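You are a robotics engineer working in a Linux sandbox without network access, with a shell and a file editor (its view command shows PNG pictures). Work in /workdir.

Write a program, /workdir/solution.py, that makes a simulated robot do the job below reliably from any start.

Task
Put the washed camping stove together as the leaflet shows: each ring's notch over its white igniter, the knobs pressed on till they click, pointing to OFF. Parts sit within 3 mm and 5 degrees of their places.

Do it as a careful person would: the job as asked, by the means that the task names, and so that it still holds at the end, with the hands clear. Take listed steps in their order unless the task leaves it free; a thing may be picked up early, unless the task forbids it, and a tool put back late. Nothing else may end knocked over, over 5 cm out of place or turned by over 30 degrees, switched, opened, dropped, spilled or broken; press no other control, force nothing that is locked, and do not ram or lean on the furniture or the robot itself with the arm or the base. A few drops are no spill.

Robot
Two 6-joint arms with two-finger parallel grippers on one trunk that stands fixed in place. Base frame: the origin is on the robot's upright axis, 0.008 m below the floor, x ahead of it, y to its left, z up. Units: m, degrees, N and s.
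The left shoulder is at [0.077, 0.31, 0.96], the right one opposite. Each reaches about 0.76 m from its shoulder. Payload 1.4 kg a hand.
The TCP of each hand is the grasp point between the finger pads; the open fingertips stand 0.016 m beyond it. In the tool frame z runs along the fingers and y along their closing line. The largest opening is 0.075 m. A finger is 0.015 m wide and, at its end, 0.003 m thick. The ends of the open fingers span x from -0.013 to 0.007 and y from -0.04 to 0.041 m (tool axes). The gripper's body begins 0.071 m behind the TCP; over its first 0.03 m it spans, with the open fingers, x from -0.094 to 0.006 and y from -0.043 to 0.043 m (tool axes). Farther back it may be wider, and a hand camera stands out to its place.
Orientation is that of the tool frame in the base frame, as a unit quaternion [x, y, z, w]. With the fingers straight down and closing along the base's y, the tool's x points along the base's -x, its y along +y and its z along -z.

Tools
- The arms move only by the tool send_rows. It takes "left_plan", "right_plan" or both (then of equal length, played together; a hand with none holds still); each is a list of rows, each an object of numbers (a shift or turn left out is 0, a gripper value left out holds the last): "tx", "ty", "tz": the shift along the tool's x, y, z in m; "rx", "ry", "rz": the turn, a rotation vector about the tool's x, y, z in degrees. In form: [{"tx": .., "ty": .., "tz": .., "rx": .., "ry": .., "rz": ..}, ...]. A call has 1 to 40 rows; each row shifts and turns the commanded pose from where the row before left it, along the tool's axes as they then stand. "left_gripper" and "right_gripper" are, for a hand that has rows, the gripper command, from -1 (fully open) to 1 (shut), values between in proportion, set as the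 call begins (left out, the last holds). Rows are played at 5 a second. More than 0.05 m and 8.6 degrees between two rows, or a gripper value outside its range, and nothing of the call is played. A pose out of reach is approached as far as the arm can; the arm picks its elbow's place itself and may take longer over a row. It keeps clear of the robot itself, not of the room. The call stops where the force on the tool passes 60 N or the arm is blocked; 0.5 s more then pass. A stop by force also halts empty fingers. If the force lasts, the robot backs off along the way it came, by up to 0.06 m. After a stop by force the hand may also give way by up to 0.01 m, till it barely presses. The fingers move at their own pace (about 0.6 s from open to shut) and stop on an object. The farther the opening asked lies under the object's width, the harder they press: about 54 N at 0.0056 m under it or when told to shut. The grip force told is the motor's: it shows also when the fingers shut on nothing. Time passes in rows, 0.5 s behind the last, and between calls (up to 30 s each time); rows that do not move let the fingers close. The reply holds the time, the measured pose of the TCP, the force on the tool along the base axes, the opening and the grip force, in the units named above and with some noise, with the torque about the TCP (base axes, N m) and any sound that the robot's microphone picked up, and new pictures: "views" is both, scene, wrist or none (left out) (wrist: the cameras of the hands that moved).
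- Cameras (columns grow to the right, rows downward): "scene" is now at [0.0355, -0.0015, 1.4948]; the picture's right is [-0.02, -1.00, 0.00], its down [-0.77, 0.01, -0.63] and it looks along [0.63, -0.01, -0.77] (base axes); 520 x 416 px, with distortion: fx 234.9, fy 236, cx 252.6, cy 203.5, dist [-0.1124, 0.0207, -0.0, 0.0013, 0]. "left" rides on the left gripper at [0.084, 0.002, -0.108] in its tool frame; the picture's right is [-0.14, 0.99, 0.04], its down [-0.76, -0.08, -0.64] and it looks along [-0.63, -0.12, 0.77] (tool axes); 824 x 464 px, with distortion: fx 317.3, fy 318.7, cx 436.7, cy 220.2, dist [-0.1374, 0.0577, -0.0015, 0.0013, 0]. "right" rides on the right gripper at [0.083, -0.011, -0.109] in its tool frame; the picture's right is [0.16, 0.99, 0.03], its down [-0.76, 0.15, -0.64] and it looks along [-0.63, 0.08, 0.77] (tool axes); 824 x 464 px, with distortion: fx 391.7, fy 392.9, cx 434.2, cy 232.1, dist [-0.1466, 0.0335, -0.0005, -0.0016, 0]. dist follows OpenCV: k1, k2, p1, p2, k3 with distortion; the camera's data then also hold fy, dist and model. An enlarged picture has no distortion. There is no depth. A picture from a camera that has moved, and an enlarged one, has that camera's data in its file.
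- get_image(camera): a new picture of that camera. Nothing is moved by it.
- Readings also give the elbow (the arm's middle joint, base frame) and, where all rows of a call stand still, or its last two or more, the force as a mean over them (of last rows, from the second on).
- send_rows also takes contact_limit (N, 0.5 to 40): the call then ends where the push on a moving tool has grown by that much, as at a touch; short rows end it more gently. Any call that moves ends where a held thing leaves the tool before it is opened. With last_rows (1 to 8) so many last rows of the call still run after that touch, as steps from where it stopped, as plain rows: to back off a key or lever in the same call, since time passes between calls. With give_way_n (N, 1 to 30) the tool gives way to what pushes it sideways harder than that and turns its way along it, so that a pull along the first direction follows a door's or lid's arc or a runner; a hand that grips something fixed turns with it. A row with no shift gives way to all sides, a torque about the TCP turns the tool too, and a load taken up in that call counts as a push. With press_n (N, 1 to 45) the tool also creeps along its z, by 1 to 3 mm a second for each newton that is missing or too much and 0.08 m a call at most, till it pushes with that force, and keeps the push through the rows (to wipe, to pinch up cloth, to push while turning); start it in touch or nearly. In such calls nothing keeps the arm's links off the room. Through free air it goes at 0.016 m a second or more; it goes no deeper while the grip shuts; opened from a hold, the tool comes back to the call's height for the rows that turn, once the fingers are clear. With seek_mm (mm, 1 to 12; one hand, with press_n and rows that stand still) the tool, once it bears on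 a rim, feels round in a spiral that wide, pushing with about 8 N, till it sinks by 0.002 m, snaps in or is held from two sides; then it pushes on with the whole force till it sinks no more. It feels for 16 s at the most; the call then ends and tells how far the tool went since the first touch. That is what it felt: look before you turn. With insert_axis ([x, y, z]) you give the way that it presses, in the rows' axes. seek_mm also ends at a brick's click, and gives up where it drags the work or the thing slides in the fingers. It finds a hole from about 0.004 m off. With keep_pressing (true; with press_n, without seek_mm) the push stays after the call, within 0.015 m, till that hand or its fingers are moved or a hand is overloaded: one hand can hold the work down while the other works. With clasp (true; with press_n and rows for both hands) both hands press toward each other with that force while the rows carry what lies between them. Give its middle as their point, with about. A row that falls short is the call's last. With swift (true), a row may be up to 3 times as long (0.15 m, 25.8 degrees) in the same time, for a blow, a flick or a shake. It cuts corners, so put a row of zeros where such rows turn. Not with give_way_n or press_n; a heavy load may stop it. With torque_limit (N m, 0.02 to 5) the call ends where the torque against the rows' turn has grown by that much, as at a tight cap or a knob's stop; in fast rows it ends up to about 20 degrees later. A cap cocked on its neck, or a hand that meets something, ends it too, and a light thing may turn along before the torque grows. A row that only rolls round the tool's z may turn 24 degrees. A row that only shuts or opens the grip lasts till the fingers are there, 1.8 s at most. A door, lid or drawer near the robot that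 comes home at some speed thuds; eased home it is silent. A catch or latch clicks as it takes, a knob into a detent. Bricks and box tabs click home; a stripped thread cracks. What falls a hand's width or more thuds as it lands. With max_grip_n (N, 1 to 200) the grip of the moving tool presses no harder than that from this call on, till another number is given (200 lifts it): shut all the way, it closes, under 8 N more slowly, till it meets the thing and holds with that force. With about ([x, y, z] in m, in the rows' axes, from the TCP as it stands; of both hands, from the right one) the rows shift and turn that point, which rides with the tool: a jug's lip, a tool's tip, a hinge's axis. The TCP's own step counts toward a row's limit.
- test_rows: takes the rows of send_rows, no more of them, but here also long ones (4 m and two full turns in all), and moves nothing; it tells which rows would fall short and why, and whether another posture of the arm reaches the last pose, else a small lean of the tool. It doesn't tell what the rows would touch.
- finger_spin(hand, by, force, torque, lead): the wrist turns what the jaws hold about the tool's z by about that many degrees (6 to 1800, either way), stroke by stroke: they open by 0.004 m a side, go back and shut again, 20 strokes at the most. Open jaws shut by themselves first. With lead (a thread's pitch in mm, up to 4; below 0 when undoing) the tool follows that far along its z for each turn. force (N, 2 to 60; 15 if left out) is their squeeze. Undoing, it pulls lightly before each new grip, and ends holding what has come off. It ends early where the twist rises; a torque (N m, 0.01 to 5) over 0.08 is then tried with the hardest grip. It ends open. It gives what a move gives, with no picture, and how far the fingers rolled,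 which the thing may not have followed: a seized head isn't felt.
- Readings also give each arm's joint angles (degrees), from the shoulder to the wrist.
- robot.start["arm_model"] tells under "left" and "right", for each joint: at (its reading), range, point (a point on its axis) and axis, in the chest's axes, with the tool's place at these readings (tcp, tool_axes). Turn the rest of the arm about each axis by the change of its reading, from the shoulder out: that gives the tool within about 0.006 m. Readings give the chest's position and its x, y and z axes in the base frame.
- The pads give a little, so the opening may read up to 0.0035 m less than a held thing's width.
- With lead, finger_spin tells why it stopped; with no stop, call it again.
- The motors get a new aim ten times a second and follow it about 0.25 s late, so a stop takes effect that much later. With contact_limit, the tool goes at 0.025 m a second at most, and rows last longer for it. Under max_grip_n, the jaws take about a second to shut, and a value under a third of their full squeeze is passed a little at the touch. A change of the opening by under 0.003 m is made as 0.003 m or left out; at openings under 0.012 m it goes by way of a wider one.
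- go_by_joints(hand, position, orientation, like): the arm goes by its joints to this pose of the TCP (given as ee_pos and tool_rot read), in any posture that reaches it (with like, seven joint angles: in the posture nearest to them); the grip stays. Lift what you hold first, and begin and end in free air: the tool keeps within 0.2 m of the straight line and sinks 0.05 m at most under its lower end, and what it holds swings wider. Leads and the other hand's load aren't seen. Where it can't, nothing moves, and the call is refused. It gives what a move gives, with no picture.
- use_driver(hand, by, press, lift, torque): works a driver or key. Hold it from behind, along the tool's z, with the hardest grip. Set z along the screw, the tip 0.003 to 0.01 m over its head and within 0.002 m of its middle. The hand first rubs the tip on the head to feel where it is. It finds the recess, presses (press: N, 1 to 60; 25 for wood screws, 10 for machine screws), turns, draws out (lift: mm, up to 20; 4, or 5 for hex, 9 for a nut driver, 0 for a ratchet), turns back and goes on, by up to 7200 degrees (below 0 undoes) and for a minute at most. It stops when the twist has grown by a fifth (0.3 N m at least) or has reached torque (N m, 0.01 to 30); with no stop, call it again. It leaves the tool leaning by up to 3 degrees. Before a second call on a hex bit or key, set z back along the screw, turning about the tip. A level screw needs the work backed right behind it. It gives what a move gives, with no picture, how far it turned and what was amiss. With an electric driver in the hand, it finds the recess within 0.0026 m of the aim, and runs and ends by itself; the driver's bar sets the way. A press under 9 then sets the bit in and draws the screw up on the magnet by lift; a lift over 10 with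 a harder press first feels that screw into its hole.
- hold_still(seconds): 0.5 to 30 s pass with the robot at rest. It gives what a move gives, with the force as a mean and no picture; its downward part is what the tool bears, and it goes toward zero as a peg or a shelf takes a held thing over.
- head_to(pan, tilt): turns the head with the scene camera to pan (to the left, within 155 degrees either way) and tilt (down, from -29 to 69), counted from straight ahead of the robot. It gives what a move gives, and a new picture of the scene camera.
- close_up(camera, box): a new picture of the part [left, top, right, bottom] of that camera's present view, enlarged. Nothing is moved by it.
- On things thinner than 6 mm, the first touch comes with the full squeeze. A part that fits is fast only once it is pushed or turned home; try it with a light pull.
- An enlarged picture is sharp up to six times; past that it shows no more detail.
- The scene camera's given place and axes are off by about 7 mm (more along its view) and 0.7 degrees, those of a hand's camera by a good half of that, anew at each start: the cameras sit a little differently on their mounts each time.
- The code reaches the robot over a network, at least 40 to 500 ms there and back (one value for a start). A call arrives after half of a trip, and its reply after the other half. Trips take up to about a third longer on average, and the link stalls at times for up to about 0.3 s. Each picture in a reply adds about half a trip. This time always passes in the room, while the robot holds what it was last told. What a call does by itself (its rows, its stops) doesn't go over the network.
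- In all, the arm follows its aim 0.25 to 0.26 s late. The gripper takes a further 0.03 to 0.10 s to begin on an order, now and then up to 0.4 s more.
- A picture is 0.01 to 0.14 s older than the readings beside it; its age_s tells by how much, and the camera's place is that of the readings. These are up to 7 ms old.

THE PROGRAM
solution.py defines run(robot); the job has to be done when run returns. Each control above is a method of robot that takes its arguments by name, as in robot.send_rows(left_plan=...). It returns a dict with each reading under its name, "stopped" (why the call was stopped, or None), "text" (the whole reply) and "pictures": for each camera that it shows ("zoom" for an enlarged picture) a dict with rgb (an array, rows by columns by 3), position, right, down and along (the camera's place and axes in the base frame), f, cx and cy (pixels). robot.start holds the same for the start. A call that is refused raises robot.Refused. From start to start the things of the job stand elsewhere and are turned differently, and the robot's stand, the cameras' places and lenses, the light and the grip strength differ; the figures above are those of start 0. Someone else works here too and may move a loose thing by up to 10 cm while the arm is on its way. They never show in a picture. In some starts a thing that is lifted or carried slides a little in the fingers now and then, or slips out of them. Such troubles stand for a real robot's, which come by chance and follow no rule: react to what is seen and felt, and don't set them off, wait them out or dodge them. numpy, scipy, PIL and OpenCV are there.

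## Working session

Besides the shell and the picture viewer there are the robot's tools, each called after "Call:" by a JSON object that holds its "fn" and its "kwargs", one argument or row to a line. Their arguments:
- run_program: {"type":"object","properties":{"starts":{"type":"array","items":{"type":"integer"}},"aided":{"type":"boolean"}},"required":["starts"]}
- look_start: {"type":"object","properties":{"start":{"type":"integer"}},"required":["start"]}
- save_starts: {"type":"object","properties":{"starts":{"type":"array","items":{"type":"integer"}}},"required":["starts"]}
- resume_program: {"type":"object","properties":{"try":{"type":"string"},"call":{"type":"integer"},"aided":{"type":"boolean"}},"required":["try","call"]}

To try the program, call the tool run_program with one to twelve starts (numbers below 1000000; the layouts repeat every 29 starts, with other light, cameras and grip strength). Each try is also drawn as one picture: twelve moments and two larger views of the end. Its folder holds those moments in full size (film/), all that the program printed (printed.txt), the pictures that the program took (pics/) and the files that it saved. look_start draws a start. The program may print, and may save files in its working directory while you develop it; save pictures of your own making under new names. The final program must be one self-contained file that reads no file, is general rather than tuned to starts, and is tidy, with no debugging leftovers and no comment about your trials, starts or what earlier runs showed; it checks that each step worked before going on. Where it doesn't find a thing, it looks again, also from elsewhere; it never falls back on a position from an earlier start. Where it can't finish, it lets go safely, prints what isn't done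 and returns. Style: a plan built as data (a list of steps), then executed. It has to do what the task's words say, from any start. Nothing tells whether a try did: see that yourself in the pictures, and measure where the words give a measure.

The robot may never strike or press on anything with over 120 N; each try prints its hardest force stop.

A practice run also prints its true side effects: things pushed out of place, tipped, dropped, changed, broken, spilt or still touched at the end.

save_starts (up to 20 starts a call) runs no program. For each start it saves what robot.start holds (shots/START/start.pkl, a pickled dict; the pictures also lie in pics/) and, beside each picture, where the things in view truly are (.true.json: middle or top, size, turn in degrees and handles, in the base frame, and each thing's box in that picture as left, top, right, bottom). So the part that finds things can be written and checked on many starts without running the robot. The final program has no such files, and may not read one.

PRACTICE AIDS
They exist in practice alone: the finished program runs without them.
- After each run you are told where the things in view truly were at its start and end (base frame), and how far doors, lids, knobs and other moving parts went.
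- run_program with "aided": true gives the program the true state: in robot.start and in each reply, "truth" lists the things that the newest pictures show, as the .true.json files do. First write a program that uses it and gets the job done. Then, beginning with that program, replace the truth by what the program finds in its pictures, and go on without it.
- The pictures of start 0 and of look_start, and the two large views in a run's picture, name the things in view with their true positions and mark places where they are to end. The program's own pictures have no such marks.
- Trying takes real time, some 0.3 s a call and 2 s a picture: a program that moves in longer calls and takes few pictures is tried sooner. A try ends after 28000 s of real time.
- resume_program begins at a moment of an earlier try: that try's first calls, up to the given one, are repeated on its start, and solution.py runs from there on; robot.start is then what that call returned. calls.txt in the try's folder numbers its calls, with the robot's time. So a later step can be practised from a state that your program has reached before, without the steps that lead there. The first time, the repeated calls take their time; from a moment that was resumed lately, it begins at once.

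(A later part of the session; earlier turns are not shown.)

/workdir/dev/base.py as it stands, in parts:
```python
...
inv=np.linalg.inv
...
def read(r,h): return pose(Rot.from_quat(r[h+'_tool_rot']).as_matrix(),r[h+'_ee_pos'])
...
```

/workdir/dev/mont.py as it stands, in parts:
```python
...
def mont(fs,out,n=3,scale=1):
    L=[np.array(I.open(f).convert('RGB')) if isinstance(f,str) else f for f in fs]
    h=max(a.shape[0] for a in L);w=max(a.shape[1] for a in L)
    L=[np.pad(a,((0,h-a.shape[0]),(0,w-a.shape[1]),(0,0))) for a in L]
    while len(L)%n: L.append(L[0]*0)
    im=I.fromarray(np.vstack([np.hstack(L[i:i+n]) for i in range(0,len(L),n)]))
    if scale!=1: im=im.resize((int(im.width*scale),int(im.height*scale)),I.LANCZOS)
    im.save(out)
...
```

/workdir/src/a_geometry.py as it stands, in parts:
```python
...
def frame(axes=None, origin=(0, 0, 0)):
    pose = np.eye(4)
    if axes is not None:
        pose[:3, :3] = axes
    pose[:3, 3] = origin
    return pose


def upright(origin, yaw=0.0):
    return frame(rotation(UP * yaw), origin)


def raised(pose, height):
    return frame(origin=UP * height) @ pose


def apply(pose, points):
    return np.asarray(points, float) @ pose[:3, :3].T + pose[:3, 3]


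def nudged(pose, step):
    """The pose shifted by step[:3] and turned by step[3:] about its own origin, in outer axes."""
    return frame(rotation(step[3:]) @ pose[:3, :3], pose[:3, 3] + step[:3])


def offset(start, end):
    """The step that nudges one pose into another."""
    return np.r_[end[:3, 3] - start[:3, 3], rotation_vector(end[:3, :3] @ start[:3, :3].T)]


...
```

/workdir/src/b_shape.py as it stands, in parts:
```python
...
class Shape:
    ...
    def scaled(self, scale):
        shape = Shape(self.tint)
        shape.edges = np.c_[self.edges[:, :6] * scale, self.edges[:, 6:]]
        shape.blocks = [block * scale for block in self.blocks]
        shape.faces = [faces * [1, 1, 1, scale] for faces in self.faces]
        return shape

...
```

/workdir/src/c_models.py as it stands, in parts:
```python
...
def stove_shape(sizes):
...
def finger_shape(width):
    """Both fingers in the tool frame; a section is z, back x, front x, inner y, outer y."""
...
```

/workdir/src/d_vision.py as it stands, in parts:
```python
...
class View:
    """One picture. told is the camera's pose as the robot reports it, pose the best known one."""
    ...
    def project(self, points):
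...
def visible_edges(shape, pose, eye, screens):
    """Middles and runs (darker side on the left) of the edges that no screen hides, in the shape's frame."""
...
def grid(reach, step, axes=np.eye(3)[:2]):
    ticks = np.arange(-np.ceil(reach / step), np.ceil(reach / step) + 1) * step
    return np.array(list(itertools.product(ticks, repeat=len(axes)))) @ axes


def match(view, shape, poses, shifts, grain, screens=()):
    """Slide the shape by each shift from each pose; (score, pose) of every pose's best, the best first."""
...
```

```bash
cd /workdir && cat src/c_models.py src/d_vision.py
```

```text
# ---------------------------------------------------------------- the stove, its parts and the fingers

# Nominal millimetres. The stove's frame lies in the middle of its top plate, x to the right, y to the back.
STOVE_HALF, STOVE_HEIGHT = (240, 120), 56.5
BAYS, BURNER_Y, SPINDLE_Y = (-155, 0, 155), 33.6, -86.4
WELL_HALF, WELL_DEPTH, BURNER_TOP, SPINDLE_TOP, COLLAR_TOP = 65.5, 4.9, 8.9, 12.7, 2.8
DOTS = ((-24.9, -86.35, 3.84), (-17.0, -107.85, 2.26))
RING_RADIUS = {"small": 19, "medium": 23, "large": 27}
RING_SLOTS = {"small": 16, "medium": 19, "large": 22}
RING_SPIGOT, RING_TOP, CAP_SPIGOT = 11, 25, 5


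def stove_shape(sizes):
    shape = Shape(tint=(0.0, 0.8, 0.2))
    wall = np.array([[-60, WELL_HALF, -WELL_DEPTH], [60, WELL_HALF, -WELL_DEPTH],
                     [60, WELL_HALF, -0.4], [-60, WELL_HALF, -0.4]])
    for x, size in zip(BAYS, sizes):
        radius, middle = RING_RADIUS[size] + 0.9, (x, BURNER_Y)
        for dx, y, dot_radius in DOTS:
            shape.add_mark(level(circle(dot_radius, 20, (x + dx, y)), 0))
        shape.add_mark(level([[x, -66.42], [x + 4.36, -58.26], [x - 4.36, -58.26]], 0), pieces=5)
        for side in range(4):
            shape.add_mark(apply(upright([*middle, 0], side * np.pi / 2), wall), pieces=16, sides=[0, 2])
        shape.add_loft([level(circle(radius, 48, middle), z) for z in (-WELL_DEPTH, 8.0)],
                       (LIGHT, SHADED, LIGHT), solid=False)
        shape.add_block(np.vstack([level(circle(radius, 12, middle), z) for z in (-WELL_DEPTH, 7.0)]))
        add_bore(shape, radius / 2 + 0.15, 8.1, middle)
    shape.add_mark(np.array([[-230, -120.4, -45.4], [230, -120.4, -45.4],
                             [230, -120.4, -0.9], [-230, -120.4, -0.9]]), pieces=40, sides=[2])
    return shape


def add_bore(shape, radius, z, middle=(0, 0)):
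    """The mouth of a round hole, whose far wall shows darker than the face around it."""
    rim, inward = level(circle(radius, 32, middle), z), -level(circle(1, 32), 0)
    shape.add_edges(rim, np.roll(rim, -1, 0), (inward, inward), (SHADED, LIGHT))


def slot_angles(size):
    """Where a ring's flame slots lie, counted from its notch."""
    first = np.arcsin(3.5 / RING_RADIUS[size]) + 12.2 * DEG
    return np.linspace(first, 2 * np.pi - first, RING_SLOTS[size])


def ring_shape(size):
    """A burner ring standing on its spigot, with the notch toward -y."""
    shape, radius = Shape(), RING_RADIUS[size]
    side = np.array([[radius + 0.1, y, z] for y, z in rectangle(-0.8, 0.8, 20.3, RING_TOP)])
    top = level(rectangle(radius - 1.9, radius + 0.1, -0.8, 0.8), RING_TOP)
    for angle in slot_angles(size):
        turn = upright((0, 0, 0), angle - np.pi / 2)
        shape.add_mark(apply(turn, top), sides=[0, 2, 3])
        shape.add_mark(apply(turn, side), sides=[1, 3], pieces=2)
        shape.add_mark(apply(turn, side), sides=[0])
    shape.add_mark(level(circle(radius / 2 - 4.0, 24), 18.2))
    add_bore(shape, radius - 8.15, RING_TOP - 0.45)
    inner, outer = circle(radius - 7.8, 12), circle(radius - 0.5, 12)
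    for i in range(12):
        wall = np.array([inner[i - 1], inner[i], outer[i], outer[i - 1]])
        shape.add_block(np.r_[level(wall, RING_SPIGOT), level(wall, RING_TOP - 0.3)])
    shape.add_block(np.r_[level(circle(radius / 2, 12), 0), level(circle(radius / 2, 12), 17)])
    shape.add_block(np.r_[level(inner, RING_SPIGOT), level(inner, 17)])
    return shape


def cap_shape(size):
    shape, radius = Shape(), RING_RADIUS[size] + 2
    shape.add_turned([(radius, CAP_SPIGOT), (radius, 9.15), (radius - 1, 9.9), (radius * 0.6, 10.6), (1, 11)],
                     corners=64)
    shape.add_turned([(radius - 11.2, 0.2), (radius - 11.2, CAP_SPIGOT + 1)])
    return shape


def knob_shape():
    """A knob with its white pointer toward +y."""
    def bar(x, y, cut, z):
        half = np.array([[x, cut - y], [x, y - cut], [x - cut, y], [cut - x, y]])
        return level(np.r_[half, -half], z)

    shape = Shape()
    shape.add_turned([(18, 0), (18, 10), (16, 12.2)], corners=48)
    shape.add_loft([bar(5.7, 16.7, 1.6, 11), bar(5.7, 16.7, 1.6, 22.7), bar(4.35, 14.6, 1, 24.6)], pieces=(3, 3))
    shape.add_mark(level(rectangle(-1.53, 1.53, 3.1, 15.5), 25.05), LIGHT, pieces=5)
    return shape


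def support_shape():
    shape = Shape()
    bars = ((rectangle(57.75, 64.25, -64.25, 64.25), 0.3, 6.95, (14, 1)),
            (rectangle(54.1, 64.0, -3.75, 3.75), 2.0, 44.2, (1, 6)),
            (rectangle(21.6, 64.0, -3.75, 3.75), 36.3, 44.2, (6, 2)))
    for side, (outline, foot, top, pieces) in itertools.product(range(4), bars):
        turn = upright((0, 0, 0), side * np.pi / 2)
        shape.add_loft([apply(turn, level(outline, z)) for z in (foot, top)], pieces=pieces)
    shape.edges = shape.edges[norm(shape.edges[:, 3:6], axis=1) > 1.0 * MM]
    return shape


def finger_shape(width):
    """Both fingers in the tool frame; a section is z, back x, front x, inner y, outer y."""
    sections = ((-53, -80, 6.6, 2.4, 24.7), (-35, -49.9, 6.6, 2.4, 17.25), (-11, -28.8, 6.6, 0.55, 7.3),
                (15, -6.3, 6.8, 0, 2.5), (16.2, -3.95, 5.0, 0, 2.45))
    shape, half = Shape(), width / MM / 2
    for side in (1, -1):
        stack = [level(rectangle(back, front, *sorted([side * (half + inner), side * (half + outer)])), z)
                 for z, back, front, inner, outer in sections]
        shape.add_loft(stack, pieces=(3, 10), solid=False)
        for lower, upper in zip(stack, stack[1:]):
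            shape.add_block(np.r_[lower, upper])
    shape.edges = shape.edges[(shape.edges[:, 2] > -52.9 * MM) & (shape.edges[:, 0] > -40 * MM)]
    shape.add_block(np.vstack([level(rectangle(-96, 7, -half - 27, half + 27), z) for z in (-200, -54)]))
    return shape
# ---------------------------------------------------------------- vision

class View:
    """One picture. told is the camera's pose as the robot reports it, pose the best known one."""

    def __init__(self, picture):
        self.rgb = picture["rgb"]
        self.size = np.array(self.rgb.shape[1::-1])
        self.focal = np.array([picture["f"], picture.get("fy", picture["f"])])
        self.middle = np.array([picture["cx"], picture["cy"]])
        self.dist = picture.get("dist", np.zeros(5))
        axes = Rotation.from_matrix(np.c_[picture["right"], picture["down"], picture["along"]])
        self.told = self.pose = frame(axes.as_matrix(), picture["position"])
        self.cache = {}

    @property
    def eye(self):
        return self.pose[:3, 3]

    def project(self, points):
        local = (points - self.eye) @ self.pose[:3, :3]
        depth = np.maximum(local[..., 2], 1e-4)
        x, y = local[..., 0] / depth, local[..., 1] / depth
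        k1, k2, p1, p2, k3 = self.dist
        r = np.minimum(x * x + y * y, 3.5)
        gain = 1 + r * (k1 + r * (k2 + r * k3)) + 2 * np.clip(p1 * y + p2 * x, -0.1, 0.1)
        return np.stack([x * gain + p2 * r, y * gain + p1 * r], -1) * self.focal + self.middle

    def holds(self, pixels, border=3):
        return ((pixels > border) & (pixels < self.size - 1 - border)).all(-1)

    def pixel_size(self, points):
        return np.maximum((points - self.eye) @ self.pose[:3, 2], 0.02) / self.focal[0]

    def grey(self, tint, blur):
        if (tint, blur) not in self.cache:
            grey = self.rgb.astype(np.float32) @ np.array(tint, np.float32)
            self.cache[tint, blur] = cv2.GaussianBlur(grey, (0, 0), blur)
        return self.cache[tint, blur]

    def slopes(self, tint, blur):
        """The direction of the brightness gradient, fading out where the contrast is weak."""
        if ("slopes", tint, blur) not in self.cache:
            slopes = np.dstack(np.gradient(self.grey(tint, blur))[::-1])
            self.cache["slopes", tint, blur] = slopes / np.hypot(norm(slopes, axis=2), 6 / blur)[..., None]
        return self.cache["slopes", tint, blur]


def sample(image, pixels, method=cv2.INTER_LINEAR):
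    return cv2.remap(image, np.clip(pixels, -9, 9999).astype(np.float32), None, method)


def visible_edges(shape, pose, eye, screens):
    """Middles and runs (darker side on the left) of the edges that no screen hides, in the shape's frame."""
    shown, sign = shape.seen_from(apply(inv(pose), eye))
    points, runs = shape.edges[shown, :3], shape.edges[shown, 3:6] * sign[:, None]
    for screen, place in screens:
        free = ~screen.hides(apply(inv(place) @ pose, points), apply(inv(place), eye), 1.2 * MM)
        points, runs = points[free], runs[free]
    return points, runs


def drawn(view, pose, points, runs):
    """Edges in a picture: their pixels, their normals toward the light side, and their lengths."""
    pixels = view.project(apply(pose, points))
    along = (view.project(apply(pose, points + runs / 10)) - pixels) * 10
    return pixels, unit(along)[:, ::-1] * [-1, 1], norm(along, axis=1)


def grid(reach, step, axes=np.eye(3)[:2]):
    ticks = np.arange(-np.ceil(reach / step), np.ceil(reach / step) + 1) * step
    return np.array(list(itertools.product(ticks, repeat=len(axes)))) @ axes


def match(view, shape, poses, shifts, grain, screens=()):
    """Slide the shape by each shift from each pose; (score, pose) of every pose's best, the best first."""
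    results = []
    for pose in poses:
        points, runs = visible_edges(shape, pose, view.eye, screens)
        pixels, normals, lengths = drawn(view, pose, points, runs)
        used = np.flatnonzero(view.holds(pixels))
        used = used[::1 + len(used) // 300]
        if len(used) < 12:
            continue
        points = apply(pose, points[used])
        blur = max(0.75, round(2 * grain / np.median(view.pixel_size(points))) / 2)
        weights = np.minimum(lengths[used], 4 * blur)
        slopes = sample(view.slopes(shape.tint, blur), view.project(points + shifts[:, None]))
        scores = dot(slopes, normals[used]) @ weights / weights.sum()
        results.append((scores.max(), frame(origin=shifts[scores.argmax()]) @ pose))
    return sorted(results, key=lambda result: -result[0])


def nearest_steps(grey, pixels, normals, lengths, reach):
    """Along each normal, the strongest nearby step from dark to light: its pixel and its steepness."""
    ticks = np.arange(-reach - 1, reach + 1.01, 0.5)
    across = pixels[:, None] + normals[:, None] * ticks[:, None]
    along = (normals[:, ::-1] * [1, -1] * np.minimum(lengths, 8)[:, None])[:, None]
    profile = sum(sample(grey, across + along * share, cv2.INTER_CUBIC) for share in (-0.25, 0, 0.25)) / 3
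    slope = profile[:, 2:] - profile[:, :-2]
    before, here, after, ticks = slope[:, :-2], slope[:, 1:-1], slope[:, 2:], ticks[2:-2]
    peaks = np.where((here >= before) & (here > after), here, 0)
    best = np.arange(len(pixels)), (peaks * np.exp(-(ticks / reach) ** 2)).argmax(1)
    bend = np.minimum(before[best] - 2 * here[best] + after[best], -1e-6)
    shift = ticks[best[1]] + np.clip((before[best] - after[best]) / bend, -1, 1) / 4
    return pixels + normals * shift[:, None], peaks[best]


@dataclass
class Fit:
    pose: np.ndarray
    share: float = 0.0       # of the edges that should show, those found in place
    count: int = 0
    doubt: np.ndarray = field(default_factory=lambda: np.eye(6))


def fit(views, shape, guess, spread, reaches, screens=(), about=None, start=None):
    """Lay a shape's edges on those of pictures taken from one place.

    spread is how far the guess may be off along and round the axes of the frame `about`
    (by default upright at the guess); reaches are the search widths of the rounds, in metres.
    """
    about = frame(origin=guess[:3, 3]) if about is None else about
    prior = np.diag(np.asarray(spread, float) ** -2)
    step = np.zeros(6) if start is None else offset(np.eye(4), inv(about) @ start @ inv(guess) @ about)
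    result = Fit(guess)

    def moved(by):
        return about @ nudged(np.eye(4), by) @ inv(about) @ guess

    for reach in reaches:
        pose = moved(step)
        points, runs = visible_edges(shape, pose, views[0].eye, screens)
        seen, facts = [], []
        for view in views:
            pixels, normals, lengths = drawn(view, pose, points, runs)
            used = view.holds(pixels, 5)
            if used.sum() < 4:
                continue
            pixel = view.pixel_size(apply(pose, points[used]))
            width = max(2, round(reach / np.median(pixel)))
            found, steepness = nearest_steps(view.grey(shape.tint, 0.75), pixels[used], normals[used],
                                             lengths[used], width)
            seen.append((view, points[used], found, normals[used]))
            facts.append(np.c_[np.minimum(lengths[used] / 3, 1), steepness > 2.5,
                               np.hypot(0.25, 0.1 * MM / pixel), np.full(len(found), width)])
        if not seen:
            return Fit(guess)
        weight, sharp, noise, width = np.vstack(facts).T

        def misses(by):
            place = moved(by)
            return np.concatenate([dot(view.project(apply(place, where)) - found, normals)
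                                   for view, where, found, normals in seen])

        for narrowing in (2, 4, 6, 8):
            miss = misses(step)
            slope = np.array([misses(step + tiny) - miss for tiny in np.eye(6) * 1e-6]) * 1e6
            trust = weight * sharp / noise ** 2 / (1 + (miss / np.maximum(2 * noise, width / narrowing)) ** 2) ** 2
            doubt = inv(slope * trust @ slope.T / 4 + prior)
            step = step - doubt @ (slope * trust @ miss / 4 + prior @ step)
        good = sharp * (abs(misses(step)) < 3 * noise)
        result = Fit(moved(step), good @ weight / weight.sum(), int(good @ weight), doubt)
    return result


class Plan:
    """Pictures laid out on a level plane, as seen from above."""

    CORNER, CELL, CELLS = np.array([0.14, -0.9]), 1.6 * MM, (510, 1150)

    def __init__(self, views, height):
        self.height = height
        points = self.place(np.dstack(np.indices(self.CELLS)))
        self.rgb = np.zeros((*self.CELLS, 3), np.float32)
        self.known = np.zeros(self.CELLS, bool)
        for view in views:
            pixels = view.project(points)
            inside = view.holds(pixels)
            self.rgb[inside] = sample(view.rgb, pixels)[inside]
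            self.known |= inside

    def place(self, cells):
        flat = self.CORNER + cells * self.CELL
        return np.concatenate([flat, np.full_like(flat[..., :1], self.height)], -1)

    def at(self, image, points):
        return sample(image, ((points[..., :2] - self.CORNER) / self.CELL)[None, :, ::-1])[0]

    def blurred(self, image, size):
        return cv2.GaussianBlur(image, (0, 0), size / self.CELL)

    def disc(self, size):
        return cv2.getStructuringElement(cv2.MORPH_ELLIPSE, (int(size / self.CELL) | 1,) * 2)

    def peaks(self, image, apart, least, most):
        """Places of the highest local maxima that lie some way apart."""
        cells = np.argwhere((image >= cv2.dilate(image, self.disc(apart))) & (image > least) & self.known)
        chosen = []
        for point in self.place(cells[np.argsort(-image[tuple(cells.T)])]):
            if len(chosen) < most and all(norm(point - other) > apart for other in chosen):
                chosen.append(point)
        return chosen


def stove_guesses(views, height):
    """(pose, scale) at which the red dots on the stove's top would explain small red spots."""
    plan = Plan(views, height)
    red = plan.blurred((plan.rgb[..., 0] - plan.rgb[..., 1]) / (plan.rgb.sum(2) + 60), 1.2 * MM)
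    rim = plan.disc(22 * MM)
    rim[1:-1, 1:-1] &= 1 - cv2.erode(rim, np.ones((3, 3)))[1:-1, 1:-1]
    spots = red - cv2.dilate(red, rim)
    nearby = np.clip(cv2.dilate(spots, plan.disc(10 * MM)), 0, 0.08)
    dots = np.array([[bay + x, y, 0] for bay in BAYS for x, y, _ in DOTS]) * MM
    guesses = []
    for left, right in itertools.permutations(plan.peaks(spots, 15 * MM, 0.03, 40), 2):
        scale = norm(right - left) / (BAYS[2] * MM)
        if 0.8 < scale < 1.25:
            for first in (0, 2):
                pose = upright(left, np.arctan2(*(right - left)[1::-1])) @ frame(origin=-dots[first] * scale)
                guesses.append((plan.at(nearby, apply(pose, dots * scale)).sum(), pose, scale))
    return [guess[1:] for guess in sorted(guesses, key=lambda guess: -guess[0])[:4]]
```

```bash
cd /workdir && cat dev/base.py dev/lay.py dev/mont.py solution.py
```

```text
import numpy as np, pickle, os
from scipy.spatial.transform import Rotation as Rot
np.set_printoptions(precision=4,suppress=True,linewidth=170)
def pose(R=None,p=(0,0,0)):
    T=np.eye(4)
    if R is not None: T[:3,:3]=R
    T[:3,3]=p; return T
def rv(v): return Rot.from_rotvec(v).as_matrix()
def lg(R): return Rot.from_matrix(R).as_rotvec()
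inv=np.linalg.inv
def tool(p,yaw,lean):
    return pose(rv([0,0,np.radians(yaw)])@rv([0,-np.radians(lean),0])@np.diag([-1.,1,-1]),p)
def read(r,h): return pose(Rot.from_quat(r[h+'_tool_rot']).as_matrix(),r[h+'_ee_pos'])
def rows(A,B,step=.04,turn=8):
    w=lg(A[:3,:3].T@B[:3,:3]);d=B[:3,3]-A[:3,3]
    n=int(max(1,np.ceil(np.linalg.norm(d)/step),np.ceil(np.degrees(np.linalg.norm(w))/turn)))
    out=[]
    for i in range(n):
        R=A[:3,:3]@rv(w*i/n);t=R.T@d/n;r=np.degrees(w)/n
        out.append(dict(zip(['tx','ty','tz','rx','ry','rz'],map(float,[*t,*r]))))
    return out
def err(A,B): return np.r_[(B[:3,3]-A[:3,3])*1000,np.degrees(lg(B[:3,:3]@A[:3,:3].T))].round(1)
class Bot:
    def __init__(s,robot):
        s.r=robot;s.last=robot.start;s.cmd={h:read(robot.start,h) for h in('left','right')};s.log=[]
    def go(s,h,T,step=.04,turn=8,still=0,grip=None,quiet=False,**k):
        R=rows(s.cmd[h],T,step,turn)+[{}]*still
        if grip is not None:k[h+'_gripper']=grip
        for i in range(0,len(R),40):
            s.last=s.r.send_rows(**{h+'_plan':R[i:i+40]},**k)
        s.cmd[h]=T
        if not quiet: print(h,'t',s.last['time_s'],'err',err(T,read(s.last,h)),'F',s.last[h+'_ft_force'],'q',s.last[h+'_joint angles'],'w',s.last[h+'_width'],s.last['stopped'])
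        return s.last
    def pic(s,c,box=None,tag=''):
        r=s.r.get_image(camera=c) if box is None else s.r.close_up(camera=c,box=[int(b) for b in box])
        p=dict(list(r['pictures'].values())[0]);p.update(cam=c,tag=tag,box=box,truth=r.get('truth'),state={k:v for k,v in s.last.items() if k not in('pictures','text','arm_model')})
        s.log.append(p);return p
    def save(s): pickle.dump(s.log,open('log.pkl','wb'))
def proj(p,X):
    X=np.atleast_2d(X)-p['position'];z=X@p['along'];x=X@p['right']/z;y=X@p['down']/z
    if 'dist' in p:
        k1,k2,p1,p2,k3=p['dist'];r=x*x+y*y;g=1+k1*r+k2*r*r+k3*r**3
        x,y=x*g+2*p1*x*y+p2*(r+2*x*x),y*g+p1*(r+2*y*y)+2*p2*x*y
    return np.c_[x*p['f']+p['cx'],y*p.get('fy',p['f'])+p['cy']]
def campose(p): return pose(np.c_[p['right'],p['down'],p['along']],p['position'])
def lookat(b,h,X,yaw,lean,dist,up=18):
    M=inv(read(b.r.start,h))@campose(b.r.start['pictures'][h])
    T=tool([0,0,0],yaw,lean);C=T@M
    d=C[:3,:3]@[0,-np.sin(np.radians(up)),np.cos(np.radians(up))]
    T[:3,3]=np.array(X)-dist*d-C[:3,3];return T
def zoom(b,p,X,r,tag=''):
    u=proj(p,X)[0];k=p['f']*r/((np.array(X)-p['position'])@p['along']);H,W=p['rgb'].shape[:2]
    a=k*W/H
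    if u[0]<0 or u[0]>W or u[1]<0 or u[1]>H: return
    return b.pic(p['cam'],[max(0,u[0]-a),max(0,u[1]-k),min(W,u[0]+a),min(H,u[1]+k)],tag)
SIDE={'left':1,'right':-1}
R0=np.array([[0,0,1.],[0,1,0],[-1,0,0]])
L1,L2,A2=.264,np.hypot(.245,.06),np.arctan2(.06,.245)
LIM=np.radians([[-148,148],[-88,118],[2,175],[-88,88],[-88,88],[-118,118]])
def ik(h,T):
    w=T[:3,3]-T[:3,:3]@[.044,0,.1663]-[.06,.3*SIDE[h],.96]
    a=np.arctan2(w[1],w[0])
    P,b,c=Rot.from_matrix(rv([0,0,-a])@T[:3,:3]@R0.T).as_euler('YZX')
    x=np.hypot(w[0],w[1])-.02-.074*np.cos(P);z=w[2]+.074*np.sin(P)
    k=(x*x+z*z-L1*L1-L2*L2)/(2*L1*L2)
    if abs(k)>1: return None
    e=np.arccos(k);q2=np.arctan2(x,z)-np.arctan2(L2*np.sin(e),L1+L2*k);q3=e+A2
    return np.array([a,q2,q3,P-q2-q3+np.pi/2,b,c])
def ok(h,T,m=4):
    q=ik(h,T);m=np.radians(m)
    return q is not None and (q>LIM[:,0]+m).all() and (q<LIM[:,1]-m).all() and q[2]>np.radians(28)
import pickle,json,numpy as np,os
def things(s):
    T={}
    for c in ['scene','left','right']:
        for t in json.load(open(f'/workdir/shots/{s}/pics/000_{c}.true.json'))['things']:
            T[(t['name'],tuple(t['centre']))]=t
    return [T[k] for k in sorted(T)]
if __name__=='__main__':
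  for s in [0,29,58,87,116,145,3,32,61,4,33,62,19,48,77,21,50,79]:
    print(s,' '.join(f"{''.join(w[0] for w in t['name'].split())}({t['centre'][0]:.2f},{t['centre'][1]:.2f},{t['yaw']:.0f})"+(str(t['size'][0]) if 'camp' in t['name'] else '') for t in things(s)))
  import cv2
  im=np.full((700,1500,3),255,np.uint8)
  px=lambda x,y:(int(750-y*1000),int(950-x*1000))
  col={'ring':(0,160,255),'cap':(0,0,0),'knob':(255,0,0),'support':(0,160,0),'stove':(0,0,255)}
  for s in map(int,os.listdir('shots')):
    for t in things(s):
        cv2.circle(im,px(*t['centre'][:2]),4,col[t['name'].split()[-1]],-1)
  for y in(.3,-.3):
    for r in(.3,.4,.5,.6,.7): cv2.circle(im,px(.06,y),int(r*1000),(150,150,150),1)
  cv2.imwrite('v/a.png',im)
import sys,numpy as np,PIL.Image as I
def mont(fs,out,n=3,scale=1):
    L=[np.array(I.open(f).convert('RGB')) if isinstance(f,str) else f for f in fs]
    h=max(a.shape[0] for a in L);w=max(a.shape[1] for a in L)
    L=[np.pad(a,((0,h-a.shape[0]),(0,w-a.shape[1]),(0,0))) for a in L]
    while len(L)%n: L.append(L[0]*0)
    im=I.fromarray(np.vstack([np.hstack(L[i:i+n]) for i in range(0,len(L),n)]))
    if scale!=1: im=im.resize((int(im.width*scale),int(im.height*scale)),I.LANCZOS)
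    im.save(out)
if __name__=='__main__':
    mont(sys.argv[4:],sys.argv[1],int(sys.argv[2]),float(sys.argv[3]))
import sys,os,time; sys.path.insert(0,'/workdir/dev')
from base import Bot,tool,lookat,ok,err,read
for f in('a_geometry','b_shape','c_models','d_vision'): exec(open(f'/workdir/src/{f}.py').read())
def run(robot):
    b=Bot(robot)
    b.go('right',tool([.145,-.535,1.02],-70,0),quiet=True);b.go('left',tool([.145,.535,1.02],70,0),quiet=True)
    robot.head_to(pan=5,tilt=56)
    p=b.pic('scene');v=View(p);vs=[v]
    y=v.project(np.array([.53,.05,.75]))[1]
    for x in(0,165,330): vs.append(View(b.pic('scene',[x,y-76,x+190,y+76],'tile')))
    t=time.time();G=stove_guesses(vs,.795);S=stove_shape(['medium','small','large'])
    F=[(fit(vs[1:],S.scaled(s),g,[.02]*3+[.02,.02,.1],[.006,.004,.002,.002]),s) for g,s in G[:2]]
    f,s=max(F,key=lambda a:a[0].share);print([(round(a.share,2),round(s,3)) for a,s in F],time.time()-t)
    W=f.pose
    for x in(-.12,.12):
        u=v.project(apply(W,[x,0,0]));b.pic('scene',[u[0]-52,u[1]-42,u[0]+52,u[1]+42],'stove')
    b.log[0]['W']=W;b.log[0]['s']=s
    rng=np.random.default_rng(0)
    for h,sg in(('left',1),('right',-1)):
        home=b.cmd[h];n=0
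        b.go(h,tool([.35,sg*.3,1.0],0,10),quiet=True)
        while n<12:
            X=apply(W,[rng.uniform(-.2,.2),rng.uniform(-.08,.03),0]);a=np.degrees(np.arctan2(X[1]-sg*.3,X[0]-.06))
            T=lookat(b,h,X,a+rng.uniform(-60,60),rng.uniform(0,40),rng.uniform(.17,.33),10);T[2,3]=max(T[2,3],.88)
            if not ok(h,T,8) or abs(T[1,3]-sg*.3)>.42: continue
            if np.abs(err(b.cmd[h],read(b.last,h))).max()>9: b.cmd[h]=read(b.last,h);print('resync')
            b.go(h,T,still=1,quiet=True);b.pic(h,tag='cal');n+=1
            if n%4==0:
                for d in([0,0,-.01],[.003,0,0],[0,.003,0],[-.003,-.003,0]):
                    T=frame(origin=d)@T;b.go(h,T,still=1,quiet=True);b.pic(h,tag='small')
        b.go(h,tool([.35,sg*.3,1.0],0,10),quiet=True);b.go(h,home,quiet=True)
    b.save()
```

```bash
cd /workdir && cat > dev/lib.py <<'EOF'
import glob,pickle,time,sys,os
sys.path.insert(0,'/workdir/dev')
for _f in sorted(glob.glob('/workdir/src/[a-z]_*.py')): exec(compile(open(_f).read(),_f,'exec'))
from mont import mont
np.set_printoptions(precision=2,suppress=True,linewidth=170)
def show(d): return np.r_[d[:3]*1000,d[3:]/DEG].round(2)
def overlay(view,items,k=1,screens=(),im=None):
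    if im is None: im=cv2.resize(view.rgb,None,fx=k,fy=k,interpolation=cv2.INTER_CUBIC).copy()
    for shape,pose,*col in items:
        p,r=visible_edges(shape,pose,view.eye,[s for s in screens if s[0] is not shape])
        a=view.project(apply(pose,p-r*.3));b=view.project(apply(pose,p+r*.3))
        for u,v in zip(a,b):
            if abs(np.r_[u,v]).max()<3000: cv2.line(im,tuple(((u+.5)*k*16-8).astype(int)),tuple(((v+.5)*k*16-8).astype(int)),col[0] if col else (0,255,0),1,cv2.LINE_AA,4)
    return im
def true_stove(things):
    t=[t for t in things if 'stove'==t['name'].split()[-1]]
    if not t: return None,None
    t=t[0];s=max(t['size'][:2])/.48;z=t['centre'][2]-t['size'][2]/2
    return upright([*t['centre'][:2],z],t['yaw']*DEG)@frame(origin=np.array([0,-.011,.0565])*s),s
EOF
cat > dev/c1.py <<'EOF'
from lib import *
from base import read
st=sys.argv[1]
L=pickle.load(open(f'/workdir/runs/011_start{st}/log.pkl','rb'))
print(L[0]['truth'][:3] if isinstance(L[0]['truth'],list) else str(L[0]['truth'])[:1500])
print(L[0]['W'],L[0]['s'])
print(L[7]['state'])
EOF
cd dev && python c1.py 0
```

```text
[{'name': 'medium burner ring', 'centre': [0.492, 0.27, 0.76], 'size': [0.044, 0.044, 0.024], 'yaw': -93.0, 'tilt': 0, 'foot_top_z': [0.748, 0.772]}, {'name': 'medium burner cap', 'centre': [0.449, 0.019, 0.753], 'size': [0.048, 0.048, 0.011], 'yaw': -111.0, 'tilt': 0, 'foot_top_z': [0.748, 0.758]}, {'name': 'pan support', 'centre': [0.608, 0.555, 0.769], 'size': [0.125, 0.125, 0.043], 'yaw': -28.0, 'tilt': 0, 'foot_top_z': [0.748, 0.791]}]
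[[-0.151   0.9883  0.0216  0.6256]
 [-0.9885 -0.1512  0.0044  0.0573]
 [ 0.0076 -0.0207  0.9998  0.796 ]
 [ 0.      0.      0.      1.    ]] 0.9606102812186295
{'stopped': None, 'time_s': 14.3, 'left_ee_pos': [0.5333, 0.1173, 0.8818], 'left_tool_rot': [-0.244, 0.915, 0.078, 0.31], 'left_ft_force': [-1.6, 1.5, -0.8], 'left_ft_torque': [0.01, 0.0, 0.02], 'left_width': 0.075, 'left_grip_force': 0.0, 'left_joint angles': [27.3, 40.6, 0.0, 74.9, 41.7, 120.3, 50.9], 'left_elbow': [0.2311, 0.2117, 1.16], 'right_ee_pos': [0.1441, -0.5346, 1.0208], 'right_tool_rot': [0.573, 0.82, -0.003, 0.001], 'right_ft_force': [0.1, 0.3, -1.3], 'right_ft_torque': [-0.05, -0.02, -0.02], 'right_width': 0.075, 'right_grip_force': 0.0, 'right_joint angles': [-70.1, 4.9, 0.0, 90.2, 84.6, 90.2, -0.2], 'right_elbow': [0.0739, -0.34, 1.2229], "left joints allow a turn about the tool's z of": [170.0, -60.0], 'chest position': [0.0001, 0.0001, 0.9599], 'chest axes': [[1.0, 0.0, 0.0], [0.0, 1.0, 0.0], [0.0, 0.0, 1.0]], 'head pan, tilt': [5.1, 56.0], 'truth': [{'name': 'medium burner ring', 'centre': [0.492, 0.27, 0.76], 'size': [0.044, 0.044, 0.024], 'yaw': -93.0, 'tilt': 0, 'foot_top_z': [0.748, 0.772]}, {'name': 'medium burner cap', 'centre': [0.449, 0.019, 0.753], 'size': [0.048, 0.048, 0.011], 'yaw': -111.0, 'tilt': 0, 'foot_top_z': [0.748, 0.758]}, {'name': 'pan support', 'centre': [0.608, 0.555, 0.769], 'size': [0.125, 0.125, 0.043], 'yaw': -28.0, 'tilt': 0, 'foot_top_z': [0.748, 0.791]}, {'name': 'small burner ring', 'centre': [0.549, -0.299, 0.76], 'size': [0.037, 0.036, 0.024], 'yaw': -165.0, 'tilt': 0, 'foot_top_z': [0.748, 0.772]}, {'name': 'small burner cap', 'centre': [0.405, -0.358, 0.753], 'size': [0.041, 0.041, 0.011], 'yaw': 18.0, 'tilt': 0, 'foot_top_z': [0.748, 0.758]}, {'name': 'pan support',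 'centre': [0.744, 0.464, 0.769], 'size': [0.125, 0.125, 0.043], 'yaw': 139.0, 'tilt': 0, 'foot_top_z': [0.748, 0.791]}, {'name': 'large burner ring', 'centre': [0.487, -0.423, 0.76], 'size': [0.052, 0.052, 0.024], 'yaw': 15.0, 'tilt': 0, 'foot_top_z': [0.748, 0.772]}, {'name': 'large burner cap', 'centre': [0.452, 0.11, 0.753], 'size': [0.056, 0.056, 0.011], 'yaw': -72.0, 'tilt': 0, 'foot_top_z': [0.748, 0.758]}, {'name': 'pan support', 'centre': [0.696, -0.331, 0.769], 'size': [0.125, 0.125, 0.043], 'yaw': 121.0, 'tilt': 0, 'foot_top_z': [0.748, 0.791]}, {'name': 'stove knob', 'centre': [0.492, 0.177, 0.76], 'size': [0.035, 0.035, 0.024], 'yaw': 113.0, 'tilt': 0, 'foot_top_z': [0.748, 0.772]}, {'name': 'stove knob', 'centre': [0.391, -0.196, 0.76], 'size': [0.035, 0.035, 0.024], 'yaw': -54.0, 'tilt': 0, 'foot_top_z': [0.748, 0.772]}, {'name': 'stove knob', 'centre': [0.42, -0.095, 0.76], 'size': [0.035, 0.035, 0.024], 'yaw': -20.0, 'tilt': 0, 'foot_top_z': [0.748, 0.772]}, {'name': 'camping stove', 'centre': [0.653, 0.065, 0.784], 'size': [0.463, 0.253, 0.072], 'yaw': -98.0, 'tilt': 0, 'foot_top_z': [0.748, 0.82]}, {'name': 'stove leaflet', 'centre': [0.972, 0.043, 0.879], 'size': [0.417, 0.191, 0.264], 'yaw': -99.0, 'tilt': 0, 'foot_top_z': [0.748, 1.011]}]}
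```

```bash
cd /workdir && cat > dev/c1.py <<'EOF'
from lib import *
from base import read
out={}
for st in sys.argv[1:]:
  L=pickle.load(open(f'/workdir/runs/011_start{st}/log.pkl','rb'))
  for p in L:
    W,s=true_stove(p['truth'])
    if W is not None: break
  print('start',st,'scale',s,L[0]['s'],show(offset(W,L[0]['W'])))
  S=stove_shape(['medium','small','large']).scaled(s)
  ims=[]
  for h in('left','right'):
    P=[p for p in L if p['cam']==h];F=finger_shape(.075);Ms=[]
    M0=inv(read(P[0]['state'],h))@View(P[0]).told
    for p in P:
        if p['tag']!='cal':continue
        v=View(p);T=v.told@inv(M0);t=time.time()
        m=match(v,F,[T],grid(.010,.0015,v.told[:3,:2].T),.0015)
        f=fit([v],F,T,[.004]*3+[.003]*3,[.004,.002,.001,.001],about=v.told,start=m[0][1])
        M=inv(f.pose)@v.told;Ms.append(offset(M0,M))
        #print(h,round(m[0][0],2),round(f.share,2),f.count,show(Ms[-1]),show(offset(np.eye(4),inv(T)@f.pose)),round(time.time()-t,2))
    M=nudged(M0,np.median(Ms,0));print(h,'mount',show(np.median(Ms,0)),show(np.std(Ms,0)))
    for p in P:
        v=View(p);T=v.told@inv(M0);v.pose=T@M;t=time.time();scr=[(F,T)]
        d=norm(v.eye-T[:3,3])+.1
        m=match(v,S,[raised(W,z)@upright((0,0,0),a*DEG) for z in(-.01,0,.01) for a in(-3,0,3)],grid(.02,.003),.003,scr)
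        f=fit([v],S,W,[.02]*3+[.1]*3,[.008,.006,.004,.002,.001,.001],scr,about=frame(origin=T[:3,3]),start=m[0][1])
        Tt=W@inv(f.pose)@T
        print(h,p['tag'][0],round(m[0][0],2),round(f.share,2),f.count,show(offset(T,Tt)),show(np.diag(f.doubt)**.5),T[:3,3]*1000,round(time.time()-t,2))
        out.setdefault((st,h),[]).append(dict(T=T,Tt=Tt,f=f,q=p['state'][h+'_joint angles'],tag=p['tag'],W=W,s=s,M=M))
        ims.append(overlay(v,[(S,f.pose),(F,T,(255,255,0))],screens=scr))
  mont(ims[::4],f'/workdir/v/c{st}.png',3,.7)
pickle.dump(out,open('/workdir/v/cal.pkl','wb'))
EOF
cd dev && python c1.py 0
```

```text
start 0 scale 0.9645833333333335 0.9606102812186295 [-16.88  -9.13  -6.49  -0.26   1.24  -0.69]
left mount [-1.53  2.3  -6.    0.06 -0.04 -0.05] [0.02 0.03 0.09 0.02 0.01 0.01]
left c 0.57 0.62 229 [ 4.3   3.67  3.79 -1.41 -0.13 -1.7 ] [0.41 0.37 0.37 0.04 0.07 0.08] [486.9 255.1 889.7] 0.08
left c 0.61 0.93 373 [-3.6   0.71  0.05 -1.09 -0.08 -1.06] [0.11 0.16 0.12 0.02 0.04 0.04] [533.5004 117.5923 881.7016] 0.1
left c 0.54 0.98 315 [-1.37  0.77  2.39 -1.48 -0.81 -0.68] [0.13 0.1  0.16 0.03 0.05 0.04] [573.9356 159.0265 881.7211] 0.07
left c 0.63 0.98 336 [-2.99  3.75  1.45 -0.81 -0.71 -1.03] [0.1  0.11 0.1  0.02 0.04 0.04] [572.3858  77.9909 875.7231] 0.07
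left s 0.61 0.97 336 [-2.91  4.11  1.7  -0.8  -0.72 -0.97] [0.1  0.11 0.1  0.02 0.04 0.04] [573.3426  77.7566 871.5067] 0.07
left s 0.63 0.97 336 [-3.37  3.17  1.87 -0.8  -0.76 -1.08] [0.1  0.1  0.1  0.02 0.04 0.04] [575.5266  78.0098 871.8672] 0.09
left s 0.6 0.97 337 [-3.84  1.8   2.06 -0.81 -0.75 -1.17] [0.1  0.1  0.1  0.02 0.04 0.04] [575.9651  79.3968 871.6934] 0.09
left s 0.62 0.96 335 [-2.77  3.89  1.75 -0.8  -0.76 -0.97] [0.09 0.11 0.1  0.02 0.04 0.04] [574.0981  77.6934 870.6681] 0.09
left c 0.78 0.95 381 [-2.77  1.18 -2.   -0.97  0.34 -0.49] [0.1  0.14 0.12 0.02 0.04 0.04] [532.7847  51.628  882.4845] 0.08
left c 0.57 0.97 323 [-3.53  1.1   0.55 -0.86 -0.48 -1.17] [0.11 0.14 0.14 0.03 0.04 0.04] [527.9709  16.2183 880.5571] 0.08
left c 0.73 0.93 379 [-4.17  0.41 -0.11 -0.88 -0.06 -1.24] [0.13 0.18 0.12 0.02 0.03 0.04] [508.6314  78.0911 878.6117] 0.1
left c 0.53 0.89 352 [-3.52 -0.64  1.55 -1.32 -0.17 -0.85] [0.1  0.14 0.13 0.03 0.04 0.04] [554.0045 111.3239 883.0637] 0.09
left s 0.65 0.91 346 [-2.78 -0.8   0.25 -1.29 -0.16 -0.81] [0.09 0.13 0.13 0.03 0.04 0.04] [553.5086 111.3792 871.8603] 0.08
left s 0.68 0.89 343 [-2.88 -0.6   0.54 -1.31 -0.15 -0.83] [0.09 0.13 0.12 0.03 0.04 0.04] [555.9105 111.2868 871.9591] 0.07
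left s 0.7 0.91 343 [-3.23 -0.84  0.63 -1.31 -0.18 -0.75] [0.09 0.13 0.13 0.03 0.04 0.04] [557.1104 114.2666 871.9945] 0.07
left s 0.63 0.9 338 [-2.05  1.21  0.29 -1.31 -0.15 -0.54] [0.09 0.13 0.13 0.03 0.04 0.04] [554.1162 112.9731 868.6396] 0.08
left c 0.42 0.94 456 [-4.34  0.51  1.22 -0.81 -0.47 -1.38] [0.08 0.11 0.07 0.02 0.03 0.03] [565.665  116.9104 877.4577] 0.1
left c 0.61 0.57 216 [ 4.13  0.33  5.88 -0.8   0.11 -1.38] [0.34 0.36 0.28 0.04 0.05 0.08] [482.1025 184.2912 878.4121] 0.1
left c 0.69 0.93 411 [-3.47  1.38  0.27 -1.07 -0.07 -0.84] [0.12 0.17 0.13 0.02 0.03 0.04] [491.8973 120.1834 882.3388] 0.1
left c 0.61 0.95 331 [-2.96 -0.74  1.38 -1.31 -0.34 -0.83] [0.11 0.17 0.17 0.03 0.05 0.04] [526.5462 161.2783 891.9382] 0.09
left s 0.67 0.95 328 [-3.1  -0.94  1.37 -1.31 -0.36 -0.81] [0.11 0.16 0.17 0.03 0.05 0.04] [527.3935 161.1389 885.4083] 0.09
left s 0.68 0.96 327 [-3.09 -1.27  1.12 -1.31 -0.36 -0.83] [0.11 0.16 0.16 0.03 0.05 0.04] [527.88   161.3607 881.5099] 0.09
left s 0.65 0.96 327 [-3.06 -1.28  1.34 -1.31 -0.33 -0.82] [0.11 0.15 0.16 0.03 0.05 0.04] [529.4863 163.3629 881.7046] 0.07
left s 0.57 0.97 321 [-2.7   0.76  1.02 -1.33 -0.31 -0.61] [0.11 0.15 0.17 0.03 0.05 0.04] [526.4217 162.1518 878.7985] 0.09
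right mount [ 2.35 -1.15 -1.23  0.06  0.18 -0.02] [0.02 0.04 0.04 0.01 0.01 0.01]
right c 0.23 0.2 72 [-11.4  -20.65  -4.5   -1.37   0.69  -1.38] [0.15 0.35 0.51 0.05 0.16 0.05] [503.3 -66.6 881.9] 0.08
right c 0.25 0.13 55 [-19.03  -0.69   9.88   0.71   0.37   0.65] [0.34 0.58 0.75 0.08 0.21 0.1 ] [533.267   24.9013 883.2291] 0.08
right c 0.28 0.23 83 [ -9.58 -21.26   0.37  -1.2    2.8   -1.26] [0.19 0.26 0.45 0.06 0.14 0.06] [553.0557 -35.1966 881.6799] 0.1
right c 0.23 0.09 36 [-12.27  23.68   2.98   0.58   1.39   0.05] [0.34 0.77 0.57 0.1  0.15 0.13] [500.2602  -4.7918 901.6014] 0.08
right s 0.29 0.13 50 [-24.18  -4.06   8.21  -0.27  -0.2   -1.72] [0.96 1.19 1.34 0.14 0.22 0.19] [500.5195  -3.9401 893.3747] 0.08
right s 0.24 0.13 52 [-23.18 -12.38   4.81  -0.23  -0.73  -1.54] [0.66 0.97 0.91 0.11 0.17 0.15] [503.1543  -3.2871 893.1837] 0.08
right s 0.22 0.14 54 [-22.82 -10.94   5.17  -0.18  -0.88  -1.56] [0.68 0.9  0.94 0.12 0.17 0.15] [504.0772  -0.5897 893.9339] 0.08
right s 0.24 0.14 56 [-10.61 -10.15  -7.91   0.13  -1.39  -1.13] [0.69 0.85 0.88 0.12 0.16 0.17] [499.3153  -4.0975 886.5717] 0.08
right c 0.36 0.24 82 [-27.24  -7.53   1.81  -1.32   1.04  -4.29] [2.01 1.26 1.24 0.08 0.14 0.17] [ 442.6548 -162.3881  882.0172] 0.09
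right c 0.33 0.12 42 [  3.52  15.46 -12.58  -2.45   0.03  -4.49] [0.52 0.86 0.82 0.15 0.2  0.16] [506.2573 -44.903  882.1054] 0.08
right c 0.47 0.92 308 [-4.56 -7.37 -5.6   1.93  5.04 -0.46] [0.25 0.26 0.19 0.02 0.04 0.05] [ 548.0554 -135.5363  881.3381] 0.08
right c 0.29 0.36 104 [-11.36 -22.74   7.32  -0.38   4.63  -1.96] [0.49 0.67 0.79 0.08 0.14 0.06] [ 507.9721 -119.1255  879.1146] 0.08
right s 0.35 0.32 94 [-16.44 -28.61  13.25  -1.05   4.41  -2.51] [0.62 0.69 0.96 0.1  0.18 0.08] [ 506.6583 -119.5889  872.3123] 0.08
right s 0.3 0.38 110 [-10.33 -21.31   5.17  -0.11   4.55  -1.85] [0.47 0.65 0.73 0.07 0.14 0.06] [ 508.0727 -119.559   871.5385] 0.08
right s 0.35 0.32 95 [-15.98 -28.43  12.68  -1.03   4.39  -2.52] [0.59 0.67 0.94 0.09 0.19 0.07] [ 508.0776 -117.7508  870.9185] 0.08
right s 0.26 0.93 262 [-3.46 -8.81 -8.22  1.52  4.94 -0.93] [0.23 0.29 0.26 0.03 0.06 0.05] [ 506.8502 -118.7213  869.0669] 0.08
right c 0.32 0.21 85 [-28.42  14.05  12.44   0.81   2.48   0.95] [0.45 0.79 0.45 0.09 0.11 0.13] [483.899   74.605  885.2947] 0.09
right c 0.37 0.26 72 [  8.13 -13.11 -24.15  -0.05  -0.85  -1.25] [0.35 0.42 0.56 0.07 0.14 0.09] [475.1361 -36.964  876.2435] 0.08
right c 0.27 0.35 95 [-24.86 -22.27   7.88  -1.16   3.18  -3.18] [1.44 0.68 1.3  0.08 0.2  0.14] [ 460.7544 -109.3862  878.0129] 0.08
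right c 0.38 0.9 295 [-4.06 -4.85 -6.43  2.28  4.76 -0.41] [0.22 0.41 0.27 0.03 0.06 0.05] [ 510.433  -180.1539  882.648 ] 0.09
right s 0.35 0.89 283 [-4.03 -4.65 -6.51  2.26  4.72 -0.42] [0.23 0.41 0.26 0.03 0.06 0.06] [ 511.3783 -179.8789  875.6828] 0.09
right s 0.29 0.89 280 [-4.27 -4.63 -6.35  2.27  4.72 -0.44] [0.22 0.39 0.24 0.03 0.05 0.06] [ 512.1121 -180.7405  871.672 ] 0.09
right s 0.29 0.9 285 [-3.7  -6.63 -6.19  2.27  4.75 -0.6 ] [0.22 0.4  0.25 0.03 0.06 0.06] [ 512.8578 -178.7003  872.1658] 0.08
right s 0.31 0.27 85 [-18.51 -17.19   5.17  -1.02   0.16  -2.4 ] [0.45 0.76 0.6  0.06 0.15 0.09] [ 510.6249 -180.3212  869.7141] 0.08
```

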